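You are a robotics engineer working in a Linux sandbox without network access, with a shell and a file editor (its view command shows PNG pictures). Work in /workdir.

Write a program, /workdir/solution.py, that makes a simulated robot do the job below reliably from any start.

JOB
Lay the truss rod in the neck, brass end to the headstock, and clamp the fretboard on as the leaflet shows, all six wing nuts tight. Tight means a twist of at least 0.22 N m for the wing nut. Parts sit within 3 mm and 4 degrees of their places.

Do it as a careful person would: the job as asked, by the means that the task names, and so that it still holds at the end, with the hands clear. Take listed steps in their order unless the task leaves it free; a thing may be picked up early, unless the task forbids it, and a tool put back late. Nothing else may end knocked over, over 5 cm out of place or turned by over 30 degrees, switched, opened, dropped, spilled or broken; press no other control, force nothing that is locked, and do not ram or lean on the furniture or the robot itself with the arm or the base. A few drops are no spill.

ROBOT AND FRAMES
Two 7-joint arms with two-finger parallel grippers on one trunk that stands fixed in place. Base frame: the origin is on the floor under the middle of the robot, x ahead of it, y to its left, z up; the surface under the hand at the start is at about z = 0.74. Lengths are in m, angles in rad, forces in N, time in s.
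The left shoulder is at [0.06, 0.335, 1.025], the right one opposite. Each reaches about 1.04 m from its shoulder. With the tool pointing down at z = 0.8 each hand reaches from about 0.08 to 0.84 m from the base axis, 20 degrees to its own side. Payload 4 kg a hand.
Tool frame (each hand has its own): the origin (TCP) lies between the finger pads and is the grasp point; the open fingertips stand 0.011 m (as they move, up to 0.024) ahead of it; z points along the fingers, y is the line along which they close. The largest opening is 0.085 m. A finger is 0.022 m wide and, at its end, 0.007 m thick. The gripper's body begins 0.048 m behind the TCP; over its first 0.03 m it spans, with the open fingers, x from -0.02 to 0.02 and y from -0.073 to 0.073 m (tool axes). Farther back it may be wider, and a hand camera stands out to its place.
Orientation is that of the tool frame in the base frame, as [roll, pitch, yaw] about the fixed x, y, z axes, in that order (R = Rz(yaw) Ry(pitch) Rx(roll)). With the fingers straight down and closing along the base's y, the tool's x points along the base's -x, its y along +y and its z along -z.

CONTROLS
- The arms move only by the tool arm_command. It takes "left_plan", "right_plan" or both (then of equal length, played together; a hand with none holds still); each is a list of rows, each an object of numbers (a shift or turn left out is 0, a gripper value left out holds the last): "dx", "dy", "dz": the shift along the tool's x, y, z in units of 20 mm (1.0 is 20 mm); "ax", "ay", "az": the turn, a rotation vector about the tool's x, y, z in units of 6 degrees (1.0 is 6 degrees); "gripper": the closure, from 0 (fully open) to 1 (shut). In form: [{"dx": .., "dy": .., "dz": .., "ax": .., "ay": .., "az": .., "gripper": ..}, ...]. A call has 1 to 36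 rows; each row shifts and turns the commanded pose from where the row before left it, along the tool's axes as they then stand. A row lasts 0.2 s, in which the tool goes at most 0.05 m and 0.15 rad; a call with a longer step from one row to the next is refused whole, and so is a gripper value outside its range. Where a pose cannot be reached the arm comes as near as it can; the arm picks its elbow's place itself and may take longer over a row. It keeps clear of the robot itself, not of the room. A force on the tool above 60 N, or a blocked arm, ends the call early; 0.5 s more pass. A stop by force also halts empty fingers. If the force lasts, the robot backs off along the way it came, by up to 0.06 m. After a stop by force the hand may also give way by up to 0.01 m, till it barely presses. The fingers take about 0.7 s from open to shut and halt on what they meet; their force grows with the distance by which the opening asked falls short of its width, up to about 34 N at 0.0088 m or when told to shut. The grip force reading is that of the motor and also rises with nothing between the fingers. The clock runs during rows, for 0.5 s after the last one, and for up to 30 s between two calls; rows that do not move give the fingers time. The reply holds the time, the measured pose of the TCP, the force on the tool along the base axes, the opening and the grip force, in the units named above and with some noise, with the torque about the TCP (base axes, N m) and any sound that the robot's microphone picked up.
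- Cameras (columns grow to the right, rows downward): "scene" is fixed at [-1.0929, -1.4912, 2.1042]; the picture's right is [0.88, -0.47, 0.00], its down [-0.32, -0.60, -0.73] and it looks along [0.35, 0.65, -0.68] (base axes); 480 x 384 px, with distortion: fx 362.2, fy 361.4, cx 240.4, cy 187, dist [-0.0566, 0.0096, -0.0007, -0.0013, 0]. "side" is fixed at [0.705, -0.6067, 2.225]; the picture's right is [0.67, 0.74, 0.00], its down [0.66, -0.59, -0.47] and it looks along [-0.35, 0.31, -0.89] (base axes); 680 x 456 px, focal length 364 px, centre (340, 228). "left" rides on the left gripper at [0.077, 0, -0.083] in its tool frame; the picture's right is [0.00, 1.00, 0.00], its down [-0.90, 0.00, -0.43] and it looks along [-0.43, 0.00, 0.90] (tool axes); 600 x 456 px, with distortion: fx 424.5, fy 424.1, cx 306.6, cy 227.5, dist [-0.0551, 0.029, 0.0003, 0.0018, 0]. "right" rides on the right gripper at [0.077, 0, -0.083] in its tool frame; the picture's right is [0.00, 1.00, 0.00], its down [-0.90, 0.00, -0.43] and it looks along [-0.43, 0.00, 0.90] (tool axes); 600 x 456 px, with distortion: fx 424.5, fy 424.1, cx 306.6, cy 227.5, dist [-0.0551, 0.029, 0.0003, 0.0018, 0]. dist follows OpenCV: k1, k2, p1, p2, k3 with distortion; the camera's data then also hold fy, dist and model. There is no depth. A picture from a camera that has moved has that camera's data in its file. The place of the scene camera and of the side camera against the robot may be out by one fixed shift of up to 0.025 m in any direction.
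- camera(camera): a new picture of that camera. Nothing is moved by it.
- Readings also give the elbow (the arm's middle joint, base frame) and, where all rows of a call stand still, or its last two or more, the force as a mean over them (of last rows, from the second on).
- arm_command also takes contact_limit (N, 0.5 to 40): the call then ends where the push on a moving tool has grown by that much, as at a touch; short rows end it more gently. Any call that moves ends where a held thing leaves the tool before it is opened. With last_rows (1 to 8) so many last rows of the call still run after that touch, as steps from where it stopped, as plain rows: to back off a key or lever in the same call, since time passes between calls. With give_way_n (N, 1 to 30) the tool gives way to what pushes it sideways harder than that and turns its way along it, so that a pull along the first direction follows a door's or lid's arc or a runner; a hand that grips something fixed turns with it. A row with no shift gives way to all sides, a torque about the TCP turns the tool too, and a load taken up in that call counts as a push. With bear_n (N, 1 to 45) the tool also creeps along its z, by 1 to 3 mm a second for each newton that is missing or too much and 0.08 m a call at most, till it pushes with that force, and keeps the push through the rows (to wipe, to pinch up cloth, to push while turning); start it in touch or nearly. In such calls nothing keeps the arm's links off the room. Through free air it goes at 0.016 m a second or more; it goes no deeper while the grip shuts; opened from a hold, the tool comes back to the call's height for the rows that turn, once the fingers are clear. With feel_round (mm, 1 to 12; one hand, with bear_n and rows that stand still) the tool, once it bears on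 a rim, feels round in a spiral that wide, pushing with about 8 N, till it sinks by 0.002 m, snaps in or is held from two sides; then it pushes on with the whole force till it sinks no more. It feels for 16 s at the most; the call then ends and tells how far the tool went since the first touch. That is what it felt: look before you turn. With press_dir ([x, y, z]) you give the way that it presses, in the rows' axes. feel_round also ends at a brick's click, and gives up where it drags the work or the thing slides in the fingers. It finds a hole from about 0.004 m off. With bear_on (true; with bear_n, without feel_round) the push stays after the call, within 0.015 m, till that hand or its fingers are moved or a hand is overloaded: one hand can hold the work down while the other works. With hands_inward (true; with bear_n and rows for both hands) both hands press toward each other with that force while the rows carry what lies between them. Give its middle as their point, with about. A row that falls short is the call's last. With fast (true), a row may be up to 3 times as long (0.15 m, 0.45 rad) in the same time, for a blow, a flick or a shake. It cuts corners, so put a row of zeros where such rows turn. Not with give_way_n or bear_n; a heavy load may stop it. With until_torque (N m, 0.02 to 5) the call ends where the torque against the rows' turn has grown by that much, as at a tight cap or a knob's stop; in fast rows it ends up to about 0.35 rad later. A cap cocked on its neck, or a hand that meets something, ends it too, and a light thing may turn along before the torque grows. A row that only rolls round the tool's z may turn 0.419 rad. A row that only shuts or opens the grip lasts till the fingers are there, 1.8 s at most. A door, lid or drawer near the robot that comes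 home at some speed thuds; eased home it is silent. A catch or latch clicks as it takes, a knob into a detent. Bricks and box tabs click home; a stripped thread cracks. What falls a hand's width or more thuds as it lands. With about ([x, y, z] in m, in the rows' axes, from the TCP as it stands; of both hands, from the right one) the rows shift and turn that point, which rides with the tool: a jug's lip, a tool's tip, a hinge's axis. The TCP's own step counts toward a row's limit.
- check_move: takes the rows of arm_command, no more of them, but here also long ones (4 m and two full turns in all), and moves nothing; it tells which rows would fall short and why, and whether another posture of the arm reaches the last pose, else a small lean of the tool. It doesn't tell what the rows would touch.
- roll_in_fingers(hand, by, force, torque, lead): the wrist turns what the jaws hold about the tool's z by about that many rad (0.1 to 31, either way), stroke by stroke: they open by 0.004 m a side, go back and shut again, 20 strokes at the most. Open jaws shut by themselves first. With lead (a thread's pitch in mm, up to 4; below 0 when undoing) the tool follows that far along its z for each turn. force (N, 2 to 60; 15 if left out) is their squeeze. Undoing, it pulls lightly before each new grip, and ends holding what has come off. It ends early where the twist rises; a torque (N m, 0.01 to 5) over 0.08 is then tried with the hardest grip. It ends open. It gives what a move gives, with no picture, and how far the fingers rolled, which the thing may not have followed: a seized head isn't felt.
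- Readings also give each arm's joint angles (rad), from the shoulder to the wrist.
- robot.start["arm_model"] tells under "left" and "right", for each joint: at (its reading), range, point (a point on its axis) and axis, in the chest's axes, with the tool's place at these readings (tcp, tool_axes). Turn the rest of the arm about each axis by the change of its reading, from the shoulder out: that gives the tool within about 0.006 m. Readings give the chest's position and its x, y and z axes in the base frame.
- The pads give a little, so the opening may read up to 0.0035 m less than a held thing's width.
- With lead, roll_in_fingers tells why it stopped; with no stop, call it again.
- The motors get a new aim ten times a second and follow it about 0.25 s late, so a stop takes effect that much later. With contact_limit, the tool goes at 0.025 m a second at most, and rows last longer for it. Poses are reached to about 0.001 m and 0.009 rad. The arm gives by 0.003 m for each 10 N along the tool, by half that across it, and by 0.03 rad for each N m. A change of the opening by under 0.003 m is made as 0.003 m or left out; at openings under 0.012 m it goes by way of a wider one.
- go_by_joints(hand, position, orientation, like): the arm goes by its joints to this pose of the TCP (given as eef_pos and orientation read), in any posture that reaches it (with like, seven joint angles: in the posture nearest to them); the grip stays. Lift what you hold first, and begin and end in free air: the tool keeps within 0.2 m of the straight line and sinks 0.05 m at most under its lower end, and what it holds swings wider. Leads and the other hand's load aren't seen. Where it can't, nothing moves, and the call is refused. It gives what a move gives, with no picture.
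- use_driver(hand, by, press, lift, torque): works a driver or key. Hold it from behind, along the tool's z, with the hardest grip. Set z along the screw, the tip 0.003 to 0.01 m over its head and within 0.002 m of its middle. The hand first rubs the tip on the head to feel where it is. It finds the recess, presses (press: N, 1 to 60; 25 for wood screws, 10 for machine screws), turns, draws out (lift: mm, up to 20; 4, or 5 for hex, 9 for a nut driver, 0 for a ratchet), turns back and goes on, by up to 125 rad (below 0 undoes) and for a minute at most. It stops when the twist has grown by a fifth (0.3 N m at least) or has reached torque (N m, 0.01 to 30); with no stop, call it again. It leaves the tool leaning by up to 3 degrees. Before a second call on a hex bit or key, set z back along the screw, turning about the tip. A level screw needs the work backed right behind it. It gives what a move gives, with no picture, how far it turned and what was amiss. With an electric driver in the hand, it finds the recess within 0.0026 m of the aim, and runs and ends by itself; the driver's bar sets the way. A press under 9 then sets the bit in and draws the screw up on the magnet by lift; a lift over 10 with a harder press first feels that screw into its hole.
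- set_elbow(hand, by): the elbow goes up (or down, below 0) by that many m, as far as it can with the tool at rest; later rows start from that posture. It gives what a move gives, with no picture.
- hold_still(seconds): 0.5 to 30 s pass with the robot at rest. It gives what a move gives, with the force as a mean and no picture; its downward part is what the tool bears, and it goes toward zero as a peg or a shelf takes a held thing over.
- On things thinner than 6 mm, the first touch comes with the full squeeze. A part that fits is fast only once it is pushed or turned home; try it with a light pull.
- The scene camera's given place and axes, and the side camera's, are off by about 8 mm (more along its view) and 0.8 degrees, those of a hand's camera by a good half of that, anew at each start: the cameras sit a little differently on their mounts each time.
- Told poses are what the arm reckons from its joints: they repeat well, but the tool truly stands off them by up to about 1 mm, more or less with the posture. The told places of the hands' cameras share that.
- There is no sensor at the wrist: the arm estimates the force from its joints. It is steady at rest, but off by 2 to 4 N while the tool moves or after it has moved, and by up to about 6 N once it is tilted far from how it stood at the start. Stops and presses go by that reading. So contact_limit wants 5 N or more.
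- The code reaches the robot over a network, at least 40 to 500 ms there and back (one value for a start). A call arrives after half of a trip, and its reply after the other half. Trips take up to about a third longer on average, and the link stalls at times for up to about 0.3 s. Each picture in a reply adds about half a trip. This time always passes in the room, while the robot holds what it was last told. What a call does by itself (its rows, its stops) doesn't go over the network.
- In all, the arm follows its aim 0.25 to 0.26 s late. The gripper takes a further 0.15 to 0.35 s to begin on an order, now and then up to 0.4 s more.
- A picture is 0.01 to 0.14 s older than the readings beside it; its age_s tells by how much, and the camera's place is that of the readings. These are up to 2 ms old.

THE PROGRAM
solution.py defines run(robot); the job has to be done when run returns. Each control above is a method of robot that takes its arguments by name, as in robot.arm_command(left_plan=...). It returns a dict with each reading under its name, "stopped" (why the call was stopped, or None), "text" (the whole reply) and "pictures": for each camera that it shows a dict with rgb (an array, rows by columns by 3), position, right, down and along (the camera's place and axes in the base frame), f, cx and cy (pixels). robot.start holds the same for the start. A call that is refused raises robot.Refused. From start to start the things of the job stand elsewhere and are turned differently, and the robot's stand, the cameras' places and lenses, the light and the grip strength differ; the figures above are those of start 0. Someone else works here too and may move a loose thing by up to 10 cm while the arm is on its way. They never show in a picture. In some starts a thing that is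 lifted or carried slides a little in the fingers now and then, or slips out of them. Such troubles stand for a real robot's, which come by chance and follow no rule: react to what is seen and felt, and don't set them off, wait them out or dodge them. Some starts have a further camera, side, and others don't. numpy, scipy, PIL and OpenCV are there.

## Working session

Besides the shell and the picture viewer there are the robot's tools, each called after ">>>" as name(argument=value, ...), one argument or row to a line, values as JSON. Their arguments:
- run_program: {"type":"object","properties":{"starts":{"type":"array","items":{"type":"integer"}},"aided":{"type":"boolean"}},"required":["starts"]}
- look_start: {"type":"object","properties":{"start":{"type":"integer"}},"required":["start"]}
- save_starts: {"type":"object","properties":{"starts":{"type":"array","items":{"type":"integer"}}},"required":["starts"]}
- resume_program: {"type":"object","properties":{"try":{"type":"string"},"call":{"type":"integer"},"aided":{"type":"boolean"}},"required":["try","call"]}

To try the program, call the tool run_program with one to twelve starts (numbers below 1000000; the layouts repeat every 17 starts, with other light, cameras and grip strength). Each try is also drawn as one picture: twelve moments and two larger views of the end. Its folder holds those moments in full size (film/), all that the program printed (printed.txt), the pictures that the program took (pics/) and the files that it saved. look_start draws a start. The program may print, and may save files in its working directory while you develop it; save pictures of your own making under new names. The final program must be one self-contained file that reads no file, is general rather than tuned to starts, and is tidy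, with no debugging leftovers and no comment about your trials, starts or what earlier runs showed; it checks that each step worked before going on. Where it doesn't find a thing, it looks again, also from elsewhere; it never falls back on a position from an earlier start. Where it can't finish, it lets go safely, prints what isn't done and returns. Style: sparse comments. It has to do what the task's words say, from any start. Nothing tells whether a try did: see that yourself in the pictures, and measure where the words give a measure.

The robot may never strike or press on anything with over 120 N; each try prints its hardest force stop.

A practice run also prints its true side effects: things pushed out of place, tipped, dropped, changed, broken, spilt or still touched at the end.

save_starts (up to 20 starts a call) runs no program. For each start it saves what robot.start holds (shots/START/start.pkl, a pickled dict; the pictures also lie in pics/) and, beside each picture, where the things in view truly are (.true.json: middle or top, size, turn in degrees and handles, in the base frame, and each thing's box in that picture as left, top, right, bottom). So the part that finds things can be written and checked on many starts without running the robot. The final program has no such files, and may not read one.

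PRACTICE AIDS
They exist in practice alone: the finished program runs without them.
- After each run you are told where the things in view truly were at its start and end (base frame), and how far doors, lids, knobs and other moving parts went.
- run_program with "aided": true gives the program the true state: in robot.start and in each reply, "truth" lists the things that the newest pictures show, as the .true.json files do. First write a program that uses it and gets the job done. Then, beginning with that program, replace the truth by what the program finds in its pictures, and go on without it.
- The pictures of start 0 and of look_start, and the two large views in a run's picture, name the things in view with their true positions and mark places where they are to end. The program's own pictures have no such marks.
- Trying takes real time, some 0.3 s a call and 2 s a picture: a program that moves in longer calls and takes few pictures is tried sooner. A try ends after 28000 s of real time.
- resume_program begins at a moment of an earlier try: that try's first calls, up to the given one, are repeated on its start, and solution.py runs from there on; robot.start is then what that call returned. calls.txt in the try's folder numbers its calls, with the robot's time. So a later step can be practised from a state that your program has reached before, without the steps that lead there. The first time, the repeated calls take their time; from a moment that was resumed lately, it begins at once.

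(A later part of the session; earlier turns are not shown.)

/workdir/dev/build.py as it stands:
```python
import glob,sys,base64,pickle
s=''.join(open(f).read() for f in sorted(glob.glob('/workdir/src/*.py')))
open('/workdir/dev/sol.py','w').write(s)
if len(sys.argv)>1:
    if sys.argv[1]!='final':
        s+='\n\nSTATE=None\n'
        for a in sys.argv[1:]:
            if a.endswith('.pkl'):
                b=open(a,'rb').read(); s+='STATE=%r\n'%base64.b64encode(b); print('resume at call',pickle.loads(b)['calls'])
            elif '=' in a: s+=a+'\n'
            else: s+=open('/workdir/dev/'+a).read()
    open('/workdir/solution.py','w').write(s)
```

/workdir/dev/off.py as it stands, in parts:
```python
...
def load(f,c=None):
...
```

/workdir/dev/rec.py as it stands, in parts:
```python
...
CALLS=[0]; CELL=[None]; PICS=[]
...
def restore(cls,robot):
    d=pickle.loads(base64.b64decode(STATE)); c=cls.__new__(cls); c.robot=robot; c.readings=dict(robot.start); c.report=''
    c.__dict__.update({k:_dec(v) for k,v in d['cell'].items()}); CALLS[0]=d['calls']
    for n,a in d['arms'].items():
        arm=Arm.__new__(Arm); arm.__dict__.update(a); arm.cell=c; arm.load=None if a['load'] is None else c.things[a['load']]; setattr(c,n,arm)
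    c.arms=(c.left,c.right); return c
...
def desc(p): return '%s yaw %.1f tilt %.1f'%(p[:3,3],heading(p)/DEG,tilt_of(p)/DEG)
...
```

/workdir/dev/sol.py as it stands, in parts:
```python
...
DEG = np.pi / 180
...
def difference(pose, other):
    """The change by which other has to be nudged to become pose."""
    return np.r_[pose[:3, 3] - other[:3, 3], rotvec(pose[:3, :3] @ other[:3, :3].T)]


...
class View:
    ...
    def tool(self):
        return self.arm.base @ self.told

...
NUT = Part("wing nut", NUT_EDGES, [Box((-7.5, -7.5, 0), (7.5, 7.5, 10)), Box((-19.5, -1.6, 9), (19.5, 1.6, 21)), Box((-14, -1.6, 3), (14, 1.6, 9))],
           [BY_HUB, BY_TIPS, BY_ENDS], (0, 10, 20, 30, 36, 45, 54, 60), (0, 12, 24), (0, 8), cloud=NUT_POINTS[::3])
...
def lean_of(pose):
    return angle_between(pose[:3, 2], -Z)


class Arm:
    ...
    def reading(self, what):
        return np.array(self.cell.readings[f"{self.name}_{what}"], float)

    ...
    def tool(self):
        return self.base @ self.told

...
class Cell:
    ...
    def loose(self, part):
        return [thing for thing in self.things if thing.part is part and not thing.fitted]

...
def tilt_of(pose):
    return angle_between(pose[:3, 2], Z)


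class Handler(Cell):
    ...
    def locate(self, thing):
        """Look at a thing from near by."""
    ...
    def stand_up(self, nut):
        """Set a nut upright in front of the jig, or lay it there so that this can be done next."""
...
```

```bash
cd /workdir; cat src/d_find.py; cat dev/off.py
```

```text
# ---------------------------------------------------------------- finding things

class Tints:
    """Colours as logarithms against the bench's."""

    def __init__(self, image):
        r, g, b = np.moveaxis(np.log(image + 0.015), -1, 0)
        self.red, self.yellow, self.light = r - g, g - b, g


class Map(Tints):
    """Views laid flat on a level plane."""

    def __init__(self, views, z, blockers=(), area=None, step=2.0):
        self.step = step
        self.points = np.stack(np.meshgrid(np.arange(200, 1020, step), np.arange(-800, 800, step), z, indexing="ij"), -1)[:, :, 0]
        shape = self.points.shape[:2]
        image, best = np.ones((*shape, 3), np.float32), np.zeros(shape)
        for view in views:
            uv = view.project(self.points.reshape(-1, 3)).reshape(*shape, 2)
            eye = view.camera[:3, 3]
            worth = (sample(view.free_mask(blockers), uv) > 0.99) * (eye[2] - z) / norm(self.points - eye) ** 3
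            blur = 0.4 * step * view.focal[0] / (eye[2] - z)
            image[worth > best] = sample(cv2.GaussianBlur(view.image, (0, 0), blur), uv)[worth > best]
            best = np.maximum(best, worth)
        super().__init__(image)
        self.seen = best > 0
        if area is not None:
            self.seen &= above(area, self.points)

    def match(self, likeness, outline, yaws, count=1, band=8.0):
        """The best places for an outline that is like that inside and unlike it in a band around, with their scores."""
        like = (likeness(self) * self.seen).astype(np.float32)
        half = int((norm(np.array(outline)).max() + band) / self.step) + 2

        def corners(yaw, middle):
            return [np.int32((np.array(outline) @ rot(Z * yaw)[:2, :2].T / self.step + middle)[:, ::-1] * 16)]

        def best_at(yaw):
            inside = cv2.fillPoly(np.zeros((2 * half + 1,) * 2, np.uint8), corners(yaw, half), 1, shift=4)
            around = (cv2.distanceTransform(1 - inside, cv2.DIST_L2, 3) <= band / self.step) - inside
            kernel = np.float32(inside / inside.sum() - 0.5 * around / around.sum())
            score = cv2.filter2D(like, -1, kernel, borderType=cv2.BORDER_CONSTANT)
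            return float(score.max()), yaw, np.unravel_index(score.argmax(), score.shape)

        found = []
        for _ in range(count):
            score, yaw, cell = max(map(best_at, yaws))
            found.append((flat(*self.points[cell], yaw), score))
            cv2.fillPoly(like, corners(yaw, cell), 0, shift=4)
        return found


def above(box, points):
    return box.distance(points * (1, 1, 0) + Z * box.pose[2, 3]) < 0


def bench_colour(views, bench):
    """The commonest colour in front of the robot."""
    points = np.array([(x, y, bench) for x in range(300, 900, 10) for y in range(-400, 400, 10)], float)
    colours = np.log(1.0 + np.concatenate([sample(v.rgb, v.project(points[v.sees(points)])[None])[0] for v in views]))
    spots = np.c_[np.diff(colours) / 0.04, colours[:, 1] / 0.15]
    near = norm(spots[::20, None] - spots) < 1
    return np.exp(colours[near[near.sum(1).argmax()]].mean(0)).astype(np.float32)


def ramp(values, none, full):
    return np.clip((values - none) / (full - none), 0, 1)


def neck_like(m):
    return ramp(m.red, 0.1, 0.18) * ramp(m.red, 0.5, 0.4) * ramp(m.light, -0.85, -0.6) * ramp(m.yellow, -0.02, 0.04)


def bench_like(m):
    return ramp(np.abs(m.red), 0.1, 0.06) * ramp(np.abs(m.yellow), 0.14, 0.08) * ramp(m.light, -0.6, -0.45)


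def paper_like(m):
    return ramp(m.yellow, -0.06, -0.14) * ramp(m.light, -0.5, -0.2)


def rod_like(m):
    return ramp(m.yellow, -0.15, -0.45) * ramp(m.red, -0.05, -0.25)


def fretboard_like(m):
    return ramp(m.light, -0.5, -0.75) * ramp(m.red, 0.05, 0.12) * ramp(m.red, 0.5, 0.4) * ramp(m.yellow, 0.08, 0.02)


def caul_like(m):
    around = cv2.GaussianBlur(np.clip(m.light, -0.3, 0.3), (0, 0), 40 / m.step)
    return bench_like(m) * ramp(m.light - around, -0.1, 0.2)


def board_like(m):
    return ramp(m.red, 0.08, 0.14) * ramp(m.red, 0.5, 0.4) * ramp(m.light, -0.3, -0.45) * ramp(m.yellow, -0.02, 0.04)


def bar_like(m):
    return ramp(m.red, 0.4, 0.6)


def steel_like(m):
    return ramp(m.yellow, -0.07, -0.17) * ramp(m.red, -0.35, -0.25) * ramp(m.red, 0.1, 0.0)


def find_bench(views, z):
    """The bench's top as a box."""
    m = Map(views, z, step=4.0)
    labels, _ = ndimage.label(ndimage.binary_opening((bench_like(m) > 0.5) & m.seen, iterations=2))
    points = m.points[labels == np.bincount(labels.ravel())[1:].argmax() + 1]
    return Box(points.min(0) - Z * 100, points.max(0))


def find_jig(views, z):
    m = Map(views, z + NECK_TOP)
    side = [(-235, 28), (235, 21), (273, 38), (387, 38), (417, 12)]
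    body = side + [(x, -y) for x, y in side[::-1]]
    pose, score = m.match(neck_like, body, np.pi / 2 + np.arange(-12, 12.1, 1.5) * DEG)[0]
    return pose if score > 0.3 else None


def find_leaflet(views, bench):
    """The pose of the leaflet's lower edge."""
    m = Map(views, bench.corners()[-1, 2], area=bench)
    pose, score = m.match(paper_like, rectangle(-210, 210, 10), np.pi / 2 + np.arange(-30, 31) * DEG)[0]
    return pose @ frame((0, 11, 0)) if score > 0.5 else None


def find_patches(views, likeness, z, areas, blockers, bench):
    """Where patches of some colour and of an area in that range lie on the bench, the best seen first."""
    found = []
    for view in views:
        free = view.free_mask(blockers)
        like = likeness(Tints(cv2.GaussianBlur(view.image, (0, 0), 0.8))) * free > 0.5
        _, _, stats, middles = cv2.connectedComponentsWithStats(np.uint8(ndimage.binary_closing(like)))
        for (left, top, wide, high, pixels), uv in zip(stats[1:], middles[1:]):
            point = view.on_level(uv, z)
            way = view.camera[:3, 3] - point
            scale = norm(way) / view.focal[0]
            if areas[0] < pixels * scale ** 2 < areas[1] and max(wide, high) * scale < 75 and above(bench.grown(-6), point):
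                whole = free[max(top - 2, 0):top + high + 2, max(left - 2, 0):left + wide + 2].all()
                found.append((norm(way) / unit(way)[2] ** 2 * (1 if whole else 3), point))
    points = []
    for _, point in sorted(found, key=lambda item: item[0]):
        if all(norm(point - other) > 20 for other in points):
            points.append(point)
    return points


def steel_maps(views, blockers=()):
    """For each view +1 where it shows bare steel, -1 where it does not and 0 where something is in the way."""
    return [(2 * steel_like(Tints(cv2.GaussianBlur(v.image, (0, 0), 0.7))) - 1) * v.free_mask(blockers) for v in views]


def nut_scores(views, maps, places, axes):
    """How well nut poses explain the steel in the pictures. Faces that mirror the bench do not look like steel."""
    scores = 0
    for view, steel in zip(views, maps):
        sight = np.einsum("ni,nij->nj", unit(view.camera[:3, 3] - places), axes)
        facing = sight @ NUT_NORMALS.T
        upward = 2 * facing * (axes[:, 2] @ NUT_NORMALS.T) - (sight * axes[:, 2]).sum(1)[:, None]
        weight = np.maximum(facing, 0) * ramp(upward, -0.25, 0.15)
        middle = places.mean(0)
        slopes = (view.project(middle + np.eye(3)) - view.project(middle - np.eye(3))) / 2
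        uv = view.project(places)[:, None] + NUT_POINTS @ (axes.transpose(0, 2, 1) @ slopes)
        scores += (sample(steel, uv) * weight).sum(1)
    return scores / len(views)


def fit_nut(views, point, floor, blockers=()):
    """Search all poses of a wing nut about a point. Returns the best with its score."""
    chance = np.random.default_rng(0)
    maps = steel_maps(views, blockers)
    turns = Rotation.from_quat(chance.normal(size=(3000, 4)))
    middles = point + chance.normal(size=(3000, 3)) * (2, 2, 4)
    for generation in range(14):
        width = 0.75 ** generation
        axes = turns.as_matrix()
        places = middles - 10 * axes[:, :, 2]
        blurred = [cv2.GaussianBlur(steel, (0, 0), 0.5 + 3 * width) for steel in maps]
        sunk = np.maximum(floor - 0.5 - places[:, 2] - (axes[:, 2] @ NUT_POINTS.T).min(1), 0)
        scores = nut_scores(views, blurred, places, axes) - 2 * sunk
        order = np.argsort(-scores)
        best = frame(places[order[0]], axes[order[0]]), scores[order[0]]
        parents = np.repeat(order[:max(10, int(150 * width))], 10 if generation < 5 else 20)
        steps = chance.normal(size=(len(parents), 6)) * width * (np.diff(parents, prepend=-1) == 0)[:, None]
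        turns, middles = Rotation.from_rotvec(0.25 * steps[:, 3:]) * turns[parents], middles[parents] + 2.5 * steps[:, :3]
    return best


LOOKS = [(BOARD, 1, board_like, rectangle(-85, 85, 70), 9), (ROD, 1, rod_like, rectangle(-196, 196, 3.5), 9),
         (FRETBOARD, 1, fretboard_like, TAPER, 23), (CAUL, 1, caul_like, rectangle(-220, 220, 25), 24),
         (BAR, 3, bar_like, rectangle(-62, 62, 12.5), 12)]


def fit_flat(views, part, pose, span, blockers=()):
    pose = search(views, part.edges, pose, span, blockers)
    return refine(views, part.edges, pose, (3, 3, 0.7, 0.002, 0.0007, 0.03), blockers)


def find_flat(views, level, part, likeness, outline, yaw, count):
    """Poses of flat parts, which mostly lie along the jig."""
    found = []
    for turns in ([np.arange(-10, 11)] if part.long else []) + [np.arange(-90, 90, 1.5 if part.long else 4)]:
        found = [pose for pose, score in level.match(likeness, outline, yaw + turns * DEG, count) if score > 0.45]
        if len(found) == count:
            break
    span = (10, 6, (1.5 if part.long else 4) * DEG)
    return [max((fit_flat(views, part, pose @ flat(0, 0, 0, turn), span) for turn in (0, np.pi)), key=lambda fit: fit[1])[0]
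            for pose in found]
import sys,pickle,glob,json,time; sys.path.insert(0,'/workdir/dev')
from sol import *
import sol
np.set_printoptions(precision=2,suppress=True,linewidth=200)
class FakeRobot:
    def __init__(s): s.start=pickle.load(open('/workdir/shots/0/start.pkl','rb'))
def load(f,c=None):
    d=pickle.load(open(f,'rb'))
    if c is None:
        c=Cell(FakeRobot())
        for n,a in d['arms'].items(): getattr(c,n).__dict__.update(a)
    vs=[]
    for v in d['views']:
        w=View.__new__(View); w.__dict__.update(v); w.rgb=cv2.imdecode(v['png'],1); w.arm=getattr(c,v['arm']); vs.append(w)
    return c,vs,d
def draw(view,items,scale=1,crop=None):
    """items: (shape,pose[,colour])"""
    im=cv2.resize(view.rgb[...,::-1].copy(),None,fx=scale,fy=scale,interpolation=cv2.INTER_CUBIC)
    for it in items:
        for t in traces([view],it[0],it[1],2):
            for uv,a in zip(t.uv,t.agreement(it[1])):
                p=(uv+.5)*scale-.5
                cv2.circle(im,(int(p[0]*16),int(p[1]*16)),12,(0,255,0) if a>.5 else (255,0,255),-1,cv2.LINE_AA,4)
    if crop is not None:
        p,h=crop; u,v=np.int32(view.project(np.array([p]))[0]*scale); h=int(h*scale)
        im=cv2.copyMakeBorder(im,h,h,h,h,0); u=int(np.clip(u,0,600*scale)); v=int(np.clip(v,0,456*scale)); im=im[v:v+2*h,u:u+2*h]
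    return im
def sheet(ims,out,cols):
    h=max(i.shape[0] for i in ims); w=max(i.shape[1] for i in ims)
    M=np.zeros(((len(ims)+cols-1)//cols*h,min(cols,len(ims))*w,3),np.uint8)
    for k,i in enumerate(ims):
        r,c=divmod(k,cols); M[r*h:r*h+i.shape[0],c*w:c*w+i.shape[1]]=i
    cv2.imwrite('/workdir/view/'+out,M)
def groups(views,shape,pose,key,reach=4):
    G={}
    for t in traces(views,shape,pose,reach):
        m=t.misses(pose); P=carry(pose,t.points); 
        e=t.edges; out=np.where((((t.view.camera[:3,3]-P)@pose[:3,:3]*e.face).sum(1)>0)[:,None],e.beyond,e.face)
        g=((t.view.project(carry(pose,t.points+out*.1))-t.uv)*t.across).sum(1)*10
        for k in range(len(m)):
            if t.weight[k]>.5 and g[k]>.5*424/norm(P[k]-t.view.camera[:3,3]): G.setdefault(key(pick(e,k)),[]).append(-m[k]/g[k])
    return {k:(round(float(np.median(v)),2),len(v)) for k,v in sorted(G.items(),key=str) if len(v)>2}
def ortho(view,pose,x0,x1,y0,y1,s,grid=10):
    xs,ys=np.meshgrid(np.arange(x0,x1,1/s),np.arange(y1,y0,-1/s)); P=carry(pose,np.c_[xs.ravel(),ys.ravel(),0*xs.ravel()])
    uv=view.project(P).reshape(*xs.shape,2).astype(np.float32)
    im=cv2.remap(view.rgb,uv[...,0],uv[...,1],cv2.INTER_CUBIC)[...,::-1].copy()
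    for x in range(-(-x0//grid)*grid,x1,grid):
        for y in range(-(-y0//grid)*grid,y1,grid): cv2.circle(im,(int((x-x0)*s),int((y1-y)*s)),2 if x==0 or y==0 else 1,(0,0,255),-1)
    return im
```

```bash
cd /workdir; ls runs/011_start5 | head -50; cat runs/011_start5/printed.txt; cut -c1-220 runs/011_start5/calls.txt | sed -n 60,115p
```

```text
calls.txt
ck_setup.pkl
ck_up.pkl
film
film.png
pics
printed.txt
solution.py
v0003.pkl
v0005.pkl
v0008.pkl
v0010.pkl
v0012.pkl
v0014.pkl
v0016.pkl
v0018.pkl
v0020.pkl
v0022.pkl
v0025.pkl
v0027.pkl
v0029.pkl
v0031.pkl
v0033.pkl
v0035.pkl
v0039.pkl
v0041.pkl
v0047.pkl
v0062.pkl
v0064.pkl
v0070.pkl
v0083.pkl
v0085.pkl
v0088.pkl
v0090.pkl
v0094.pkl
v0108.pkl
v0110.pkl
== checkpoint setup call 36 t=86
nut at [ 396.01 -235.88  747.85] yaw 178.7 tilt 90.0
  [41] take wing nut [ 396.01 -235.88  747.85] yaw 178.7 tilt 90.0 right: width 39 open 51 lean 60 twist 2.1 stretch 399 cost 2.4 -> goal lean 30 twist 0.2
     got width 38.6
TROUBLE the right hand was stopped on its way: the arm fell short
nut at [ 758.87 -304.1   747.89] yaw -121.7 tilt 90.0
  [64] take wing nut [ 758.87 -304.1   747.89] yaw -121.7 tilt 90.0 right: width 39 open 51 lean 30 twist 2.4 stretch 562 cost 2.7 -> goal lean 60 twist 0.9
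     got width 38.6
nut at [397.49 199.59 739.4 ] yaw 179.8 tilt 0.0
nut at [ 770.98 -228.14  747.76] yaw -137.4 tilt 90.0
  [90] take wing nut [ 770.98 -228.14  747.76] yaw -137.4 tilt 90.0 right: width 39 open 51 lean 30 twist 1.9 stretch 637 cost 2.7 -> goal lean 60 twist 2.1
     got width 38.6
   [104] stopped: stopped in row 8 (right hand): the force on the tool changed by as much as was asked; the commanded pose now lies on the row's line, as far along as t
nut at [ 376.42 -225.3   739.67] yaw -1.5 tilt 0.0
== checkpoint up call 111 t=262
60 135.7 s arm_command
61 139.9 s arm_command
62 140.2 s camera
63 144.4 s arm_command
64 144.6 s camera
65 154.2 s arm_command
66 155.4 s arm_command
67 156.6 s arm_command
68 157.8 s arm_command
69 158.9 s arm_command
70 159.2 s camera
71 162.7 s arm_command
72 163.9 s arm_command
73 165.0 s arm_command
74 167.3 s arm_command
75 169.1 s arm_command
76 176.2 s arm_command
77 177.8 s arm_command
78 180.2 s arm_command
79 182.2 s arm_command
80 184.0 s arm_command
81 189.8 s arm_command
82 194.6 s arm_command
83 194.9 s camera
84 198.3 s arm_command
85 198.6 s camera
86 204.7 s arm_command
87 208.9 s arm_command
88 209.2 s camera
89 214.2 s arm_command
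90 214.4 s camera
91 224.5 s arm_command
92 225.7 s arm_command
93 226.9 s arm_command
94 227.2 s camera
95 230.6 s arm_command
96 231.8 s arm_command
97 233.0 s arm_command
98 234.4 s arm_command
99 235.6 s arm_command
100 237.9 s arm_command
101 239.6 s arm_command
102 245.3 s arm_command
103 246.8 s arm_command
104 249.3 s arm_command
105 251.0 s arm_command
106 252.8 s arm_command
107 256.2 s arm_command
108 256.5 s camera
109 259.9 s arm_command
110 260.1 s camera
111 262.2 s hold_still
```

View /workdir/runs/011_start5/film.png

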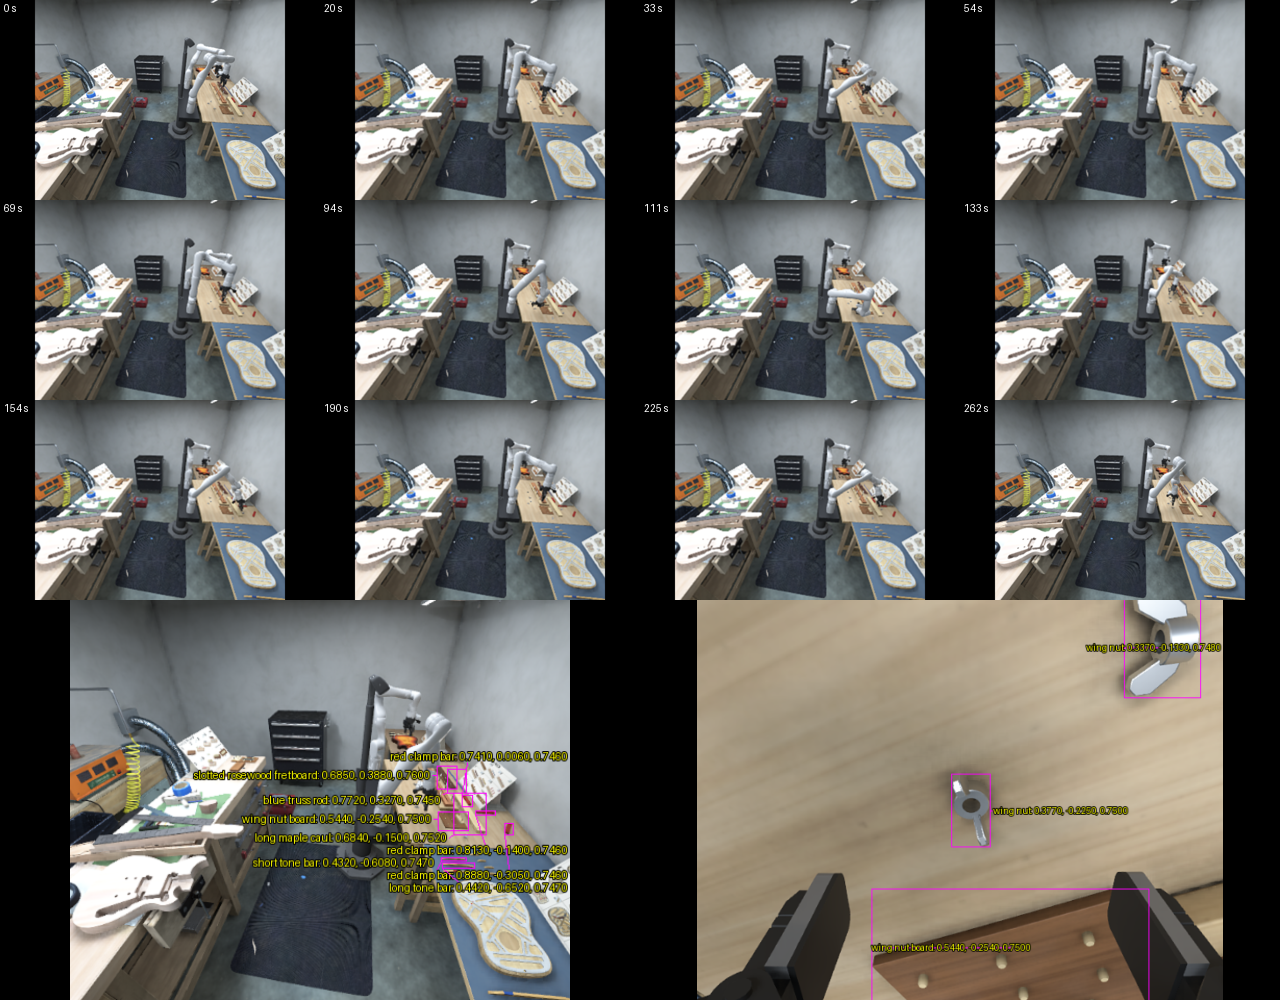

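```bash
cd /workdir; sed -n 36,60p runs/011_start5/calls.txt; python3 - <<'E'
import pickle,numpy as np
d=pickle.load(open('shots/0/start.pkl','rb'))
import pprint
pprint.pprint(d['arm_model'],width=200)
print(d.keys())
E
```

```text
36 85.6 s hold_still
37 89.2 s arm_command
38 93.9 s arm_command
39 94.1 s camera
40 97.5 s arm_command
41 97.8 s camera
42 103.1 s arm_command
43 104.3 s arm_command
44 105.4 s arm_command
45 106.6 s arm_command
46 107.8 s arm_command
47 108.1 s camera
48 111.5 s arm_command
49 112.7 s arm_command
50 113.9 s arm_command
51 115.0 s arm_command
52 116.2 s arm_command
53 118.3 s arm_command
54 120.1 s arm_command
55 125.3 s arm_command
56 126.9 s arm_command
57 129.3 s arm_command
58 131.3 s arm_command
59 133.2 s arm_command
60 135.7 s arm_command
{'left': {'at': [0.01396, 0.38188, -0.67981, 1.49069, 0.24016, 1.35525, 2.42863],
          'axis': [[0.0, 0.0, -1.0], [0.014, 0.9999, 0.0], [0.3727, -0.0052, 0.928], [0.5942, 0.7694, -0.2343], [0.7403, -0.6371, -0.2146], [0.652, 0.7583, -0.002], [-0.0019, -0.001, -1.0]],
          'point': [[0.06, 0.33, -0.1284], [0.0601, 0.3354, 0.0], [0.1386, 0.3406, 0.1952], [0.2132, 0.3346, 0.3919], [0.3637, 0.197, 0.3487], [0.442, 0.1293, 0.326], [0.4416, 0.129, 0.1585]],
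          'range': [[-3.05433, 3.05433], [-2.19911, 2.19911], [-3.05433, 3.05433], [0.03491, 2.53073], [-3.05433, 3.05433], [-2.04204, 2.04204], [-3.05433, 3.05433]],
          'slides': [False, False, False, False, False, False, False],
          'tcp': [0.4413, 0.1289, 0.0165],
          'tool_axes': [[-1.0, -0.0027, 0.0019], [-0.0027, 1.0, -0.001], [-0.0019, -0.001, -1.0]]},
 'right': {'at': [-0.54838, 0.68818, -1.08856, 1.39801, 0.60668, 1.41145, 2.60613],
           'axis': [[0.0, 0.0, 1.0], [0.5212, 0.8534, 0.0], [-0.542, 0.3311, -0.7724], [-0.3423, 0.7525, 0.5627], [-0.8492, -0.504, 0.1574], [-0.5104, 0.8599, -0.0004], [-0.0013, -0.0003, 1.0]],
           'point': [[0.06, -0.33, -0.1284],
                     [0.0572, -0.3346, 0.0],
                     [0.1679, -0.4097, 0.1625],
                     [0.2798, -0.4745, 0.3286],
                     [0.4546, -0.3647, 0.2994],
                     [0.5445, -0.3111, 0.2827],
                     [0.5446, -0.3109, 0.1152]],
           'range': [[-3.05433, 3.05433], [-2.19911, 2.19911], [-3.05433, 3.05433], [0.03491, 2.53073], [-3.05433, 3.05433], [-2.04204, 2.04204], [-3.05433, 3.05433]],
           'slides': [False, False, False, False, False, False, False],
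           'tcp': [0.5448, -0.3109, -0.0268],
           'tool_axes': [[-1.0, -0.0003, -0.0013], [-0.0003, 1.0, 0.0003], [0.0013, 0.0003, -1.0]]}}
dict_keys(['stopped', 'text', 't', 'left_eef_pos', 'left_orientation', 'left_ft_force', 'left_ft_torque', 'left_width', 'left_grip_force', 'left_joint angles', 'left_elbow', 'right_eef_pos', 'right_orientation', 'right_ft_force', 'right_ft_torque', 'right_width', 'right_grip_force', 'right_joint angles', 'right_elbow', 'chest position', 'chest axes', 'pictures', 'arm_model'])
```

```bash
cd /workdir; cat dev/truths.py; python3 dev/truths.py 5 2>/dev/null | head -30
cat >> dev/rec.py <<'E'
VERBOSE=globals().get('VERBOSE',0)
_play=Arm.play
def _play2(self,poses,closures=None,**o):
    r=_play(self,poses,closures,**o)
    if r=='the arm fell short' or VERBOSE>0:
        print('   [%d] %s rows %d %s -> %s lean %.0f miss %s joints %s elbow %s F %s'%(CALLS[0],self.name,len(poses),o,self.tool[:3,3],lean_of(self.tool)/DEG,difference(self.tool,poses[-1])*[1,1,1,57,57,57],self.reading('joint angles'),self.reading('elbow'),self.force))
        if r=='the arm fell short': print('      ',self.cell.report[:400].split('\n')[0])
    return r
Arm.play=_play2
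E
cat > dev/m3.py <<'E'
def run(robot):
    c=restore(Handler,robot)
    for nut in c.loose(NUT)[:1]:
        for k in range(4):
            try:
                c.locate(nut); print('nut at',desc(nut.pose))
                if tilt_of(nut.pose)<.1: break
                c.stand_up(nut)
            except Trouble as t: print('TROUBLE',t); print(c.report[:1500]); break
E
python3 dev/build.py VERBOSE=1 rec.py runs/011_start5/ck_setup.pkl m3.py
```

```text
import json,glob,pickle,sys
for s in range(17):
    seen={}
    for f in glob.glob(f'shots/{s}/pics/*.true.json'):
        for t in json.load(open(f))['things']:
            seen[(t['name'],tuple(t['centre']))]=t
    st=pickle.load(open(f'shots/{s}/start.pkl','rb'))
    print('=== start',s, list(st['pictures']), st['left_eef_pos'], st['right_eef_pos'], st['chest position'])
    for k,t in sorted(seen.items()):
        print('  ',t['name'].ljust(28),t['centre'],t['size'],t['yaw'],t['tilt'],t['foot_top_z'], {a:b for a,b in t.items() if a not in('name','centre','size','yaw','tilt','foot_top_z','box')} or '')
=== start 0 ['scene', 'right', 'left', 'side'] [0.4411, 0.1291, 1.0413] [0.5449, -0.3107, 0.998] [-0.0001, 0.0, 1.0249]
   blue truss rod               [0.773, 0.376, 0.745] [0.425, 0.006, 0.009] -89.0 0 [0.74, 0.749] 
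   brass locating pin           [0.604, -0.231, 0.766] [0.005, 0.005, 0.03] -88.0 0 [0.751, 0.781] 
   brass locating pin           [0.606, -0.287, 0.766] [0.005, 0.005, 0.03] -88.0 0 [0.751, 0.781] 
   long maple caul              [0.689, -0.137, 0.752] [0.44, 0.05, 0.024] -92.0 0 [0.74, 0.764] 
   neck clamping jig            [0.557, 0.19, 0.79] [0.68, 0.13, 0.101] -90.0 0 [0.74, 0.841] 
   red clamp bar                [0.758, 0.031, 0.746] [0.025, 0.124, 0.012] -8.0 0 [0.74, 0.752] 
   red clamp bar                [0.759, -0.156, 0.746] [0.025, 0.124, 0.012] 0.0 0 [0.74, 0.752] 
   red clamp bar                [0.879, -0.212, 0.746] [0.025, 0.124, 0.012] 5.0 0 [0.74, 0.752] 
   short brace                  [0.567, -0.564, 0.745] [0.048, 0.006, 0.011] 0.0 0 [0.74, 0.751] 
   slotted rosewood fretboard   [0.697, 0.354, 0.76] [0.47, 0.057, 0.006] -86.0 0 [0.757, 0.763] 
   wing nut                     [0.433, -0.005, 0.748] [0.039, 0.017, 0.021] -54.0 90 [0.74, 0.757] 
   wing nut                     [0.545, -0.194, 0.757] [0.039, 0.017, 0.021] -39.0 90 [0.743, 0.771] 
   wing nut                     [0.694, -0.403, 0.748] [0.039, 0.017, 0.021] 45.0 90 [0.74, 0.757] 
   wing nut                     [0.761, -0.27, 0.748] [0.039, 0.017, 0.021] 4.0 90 [0.74, 0.757] 
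   wing nut                     [0.774, -0.331, 0.748] [0.039, 0.017, 0.021] 120.0 90 [0.74, 0.757] 
   wing nut board               [0.557, -0.261, 0.75] [0.17, 0.14, 0.021] -88.0 0 [0.74, 0.761] 
=== start 1 ['scene', 'right', 'left', 'side'] [0.5137, 0.1796, 1.0024] [0.4857, -0.2431, 1.0387] [-0.0001, 0.0001, 1.0249]
   blue truss rod               [0.75, 0.329, 0.745] [0.425, 0.006, 0.009] -89.0 0 [0.74, 0.749] 
   brass locating pin           [0.58, -0.224, 0.766] [0.005, 0.005, 0.03] -86.0 0 [0.751, 0.781] 
   brass locating pin           [0.584, -0.28, 0.766] [0.005, 0.005, 0.03] -86.0 0 [0.751, 0.781] 
   long maple caul              [0.682, -0.139, 0.752] [0.44, 0.05, 0.024] -91.0 0 [0.74, 0.764] 
   neck clamping jig            [0.557, 0.19, 0.79] [0.68, 0.13, 0.101] -90.0 0 [0.74, 0.841] 
   red clamp bar                [0.757, 0.01, 0.746] [0.025, 0.124, 0.012] 0.0 0 [0.74, 0.752] 
   red clamp bar                [0.773, -0.173, 0.746] [0.025, 0.124, 0.012] 179.0 0 [0.74, 0.752] 
   red clamp bar                [0.781, -0.378, 0.746] [0.025, 0.124, 0.012] 164.0 0 [0.74, 0.752] 
   slotted rosewood fretboard   [0.679, 0.37, 0.76] [0.47, 0.057, 0.006] -89.0 0 [0.757, 0.763] 
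   wing nut                     [0.38, -0.386, 0.748] [0.039, 0.017, 0.021] -76.0 90 [0.74, 0.757] 
   wing nut                     [0.387, -0.269, 0.748] [0.039, 0.017, 0.021] 166.0 90 [0.74, 0.757] 
   wing nut                     [0.516, -0.24, 0.757] [0.039, 0.017, 0.021] 133.0 90 [0.749, 0.766] 
resume at call 36
```

>>> resume_program(
  try="011_start5",
  call=36,
  aided=true,
)

```text
start 5: the program ran to its end; ended at 131 s after 20 calls; force stops 0; side effects: none; picture: runs/012_start5/film.png
truly, at the start (base frame, m): blue truss rod middle [0.772, 0.327, 0.745], turned -90.0 degrees; slotted rosewood fretboard middle [0.685, 0.388, 0.76], turned -90.0 degrees; long maple caul middle [0.684, -0.15, 0.752], turned -90.0 degrees; brass locating pin middle [0.591, -0.225, 0.766], turned -89.0 degrees; brass locating pin middle [0.592, -0.281, 0.766], turned -89.0 degrees; red clamp bar middle [0.741, 0.006, 0.746], turned -3.0 degrees; red clamp bar middle [0.813, -0.14, 0.746], turned 91.0 degrees; red clamp bar middle [0.888, -0.305, 0.746], turned 143.0 degrees; wing nut middle [0.396, -0.246, 0.748], turned -1.0 degrees; wing nut middle [0.387, -0.072, 0.748], turned 78.0 degrees; wing nut middle [0.337, -0.133, 0.748], turned -15.0 degrees; wing nut middle [0.764, -0.22, 0.748], turned -138.0 degrees; wing nut middle [0.569, -0.417, 0.748], turned -123.0 degrees; wing nut middle [0.75, -0.298, 0.748], turned -122.0 degrees; neck clamping jig middle [0.557, 0.19, 0.79], turned -90.0 degrees; wing nut board middle [0.544, -0.254, 0.75], turned -89.0 degrees
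truly, at the end (base frame, m): blue truss rod middle [0.772, 0.327, 0.745], turned -90.0 degrees; slotted rosewood fretboard middle [0.685, 0.388, 0.76], turned -90.0 degrees; long maple caul middle [0.684, -0.15, 0.752], turned -90.0 degrees; red clamp bar middle [0.741, 0.006, 0.746], turned -3.0 degrees; red clamp bar middle [0.813, -0.14, 0.746], turned 91.0 degrees; red clamp bar middle [0.888, -0.305, 0.746], turned 143.0 degrees; wing nut middle [0.387, -0.072, 0.748], turned 78.0 degrees; wing nut middle [0.337, -0.133, 0.748], turned -15.0 degrees; wing nut middle [0.764, -0.22, 0.748], turned -138.0 degrees; wing nut middle [0.569, -0.417, 0.748], turned -123.0 degrees; neck clamping jig middle [0.557, 0.19, 0.79], turned -90.0 degrees; wing nut board middle [0.544, -0.254, 0.75], turned -89.0 degrees
15 -0.46  2.01 -0.65  0.77  2.74] elbow [ 0.3  -0.63  1.2 ] F [ 0.5 -3.7 -3. ]
   [50] right rows 5 {} -> [ 395.11 -264.61  806.31] lean 60 miss [-0.75  0.09  0.37 -0.04  0.03 -0.09] joints [-0.9   1.03 -0.49  2.04 -0.65  0.83  2.68] elbow [ 0.28 -0.62  1.24] F [ 1.  -2.9 -2.8]
     got width 38.6
   [51] right rows 22 {} -> [403.14  36.19 798.37] lean 30 miss [-0.56 -0.64 -0.39  0.11 -0.23 -0.01] joints [ 1.01  1.11  0.36  0.97 -0.18  1.6   0.33] elbow [ 0.27 -0.01  1.21] F [ 2.7 -0.8 -0.4]
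   [52] right rows 4 {} -> [402.84  36.8  774.57] lean 30 miss [-0.86 -0.04 -0.19  0.11 -0.23 -0.01] joints [ 1.01  1.15  0.35  0.98 -0.18  1.56  0.32] elbow [ 0.27 -0.01  1.2 ] F [ 1.1 -0.6  1.3]
   [53] right rows 8 {'contact_limit': 6.0} -> [403.63  37.   769.27] lean 30 miss [ 0.15  0.17  2.06 -0.02 -0.12 -0.12] joints [ 1.01  1.16  0.35  0.97 -0.18  1.56  0.32] elbow [ 0.27 -0.01  1.19] F [ 1.1 -1.1  5.9]
   [54] right rows 2 {} -> [403.63  36.9  769.27] lean 30 miss [ 0.15  0.07  2.06  0.08 -0.18 -0.01] joints [ 1.01  1.16  0.35  0.97 -0.18  1.55  0.32] elbow [ 0.27 -0.01  1.19] F [ 2.  -0.7  1.5]
   [55] right rows 5 {} -> [403.74  36.69 812.37] lean 30 miss [ 0.26 -0.14  0.16  0.18 -0.23 -0.01] joints [ 1.    1.09  0.35  0.96 -0.16  1.62  0.32] elbow [ 0.26 -0.02  1.22] F [ 1.9 -2.2 -0.7]
   [56] right rows 27 {} -> [403.66  37.06 996.87] lean 30 miss [ 73.66 537.06 -83.13 -11.79  29.51  75.02] joints [ 0.94  0.93  0.22  0.67 -0.04  2.05  0.28] elbow [ 0.27 -0.06  1.27] F [ 1.3 -1.4  0.9]
       t: 130.6
TROUBLE the right hand was stopped on its way: the arm fell short
t: 130.6
left_eef_pos: [0.3299, 0.5, 1.0799]
left_orientation: [3.141, 0.002, 0.305]
left_ft_force: [0.7, 1.0, 1.7]
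left_ft_torque: [-0.21, 0.18, 0.04]
left_width: 0.085
left_grip_force: 0.0
left_joint angles: [0.382, 0.002, 0.965, 1.749, -0.002, 1.393, 0.279]
left_elbow: [0.0689, 0.335, 1.446]
right_eef_pos: [0.4038, 0.0371, 0.9968]
right_orientation: [3.138, 0.517, 1.047]
right_ft_force: [1.3, -1.4, 0.9]
right_ft_torque: [0.43, 0.31, -0.47]
right_width: 0.048
right_grip_force: 0.0
right_joint angles: [0.937, 0.934, 0.222, 0.67, -0.037, 2.049, 0.281]
right_elbow: [0.265, -0.0601, 1.274]
right hand out of reach, approached as far as the arm can: row 7 (row 7: joint 6 at its end (1 is at the shoulder); short by 0.033 m and 0.0 rad)
right joints allow a turn about the tool's z of: [3.316, -2.793]
chest position: [0.0001, -0.0, 1.0248]
chest axes: [[1.0, 0.0, 0.0], [0.0, 1.0, 0.0], [0.0, 0.0, 1.0]]
```

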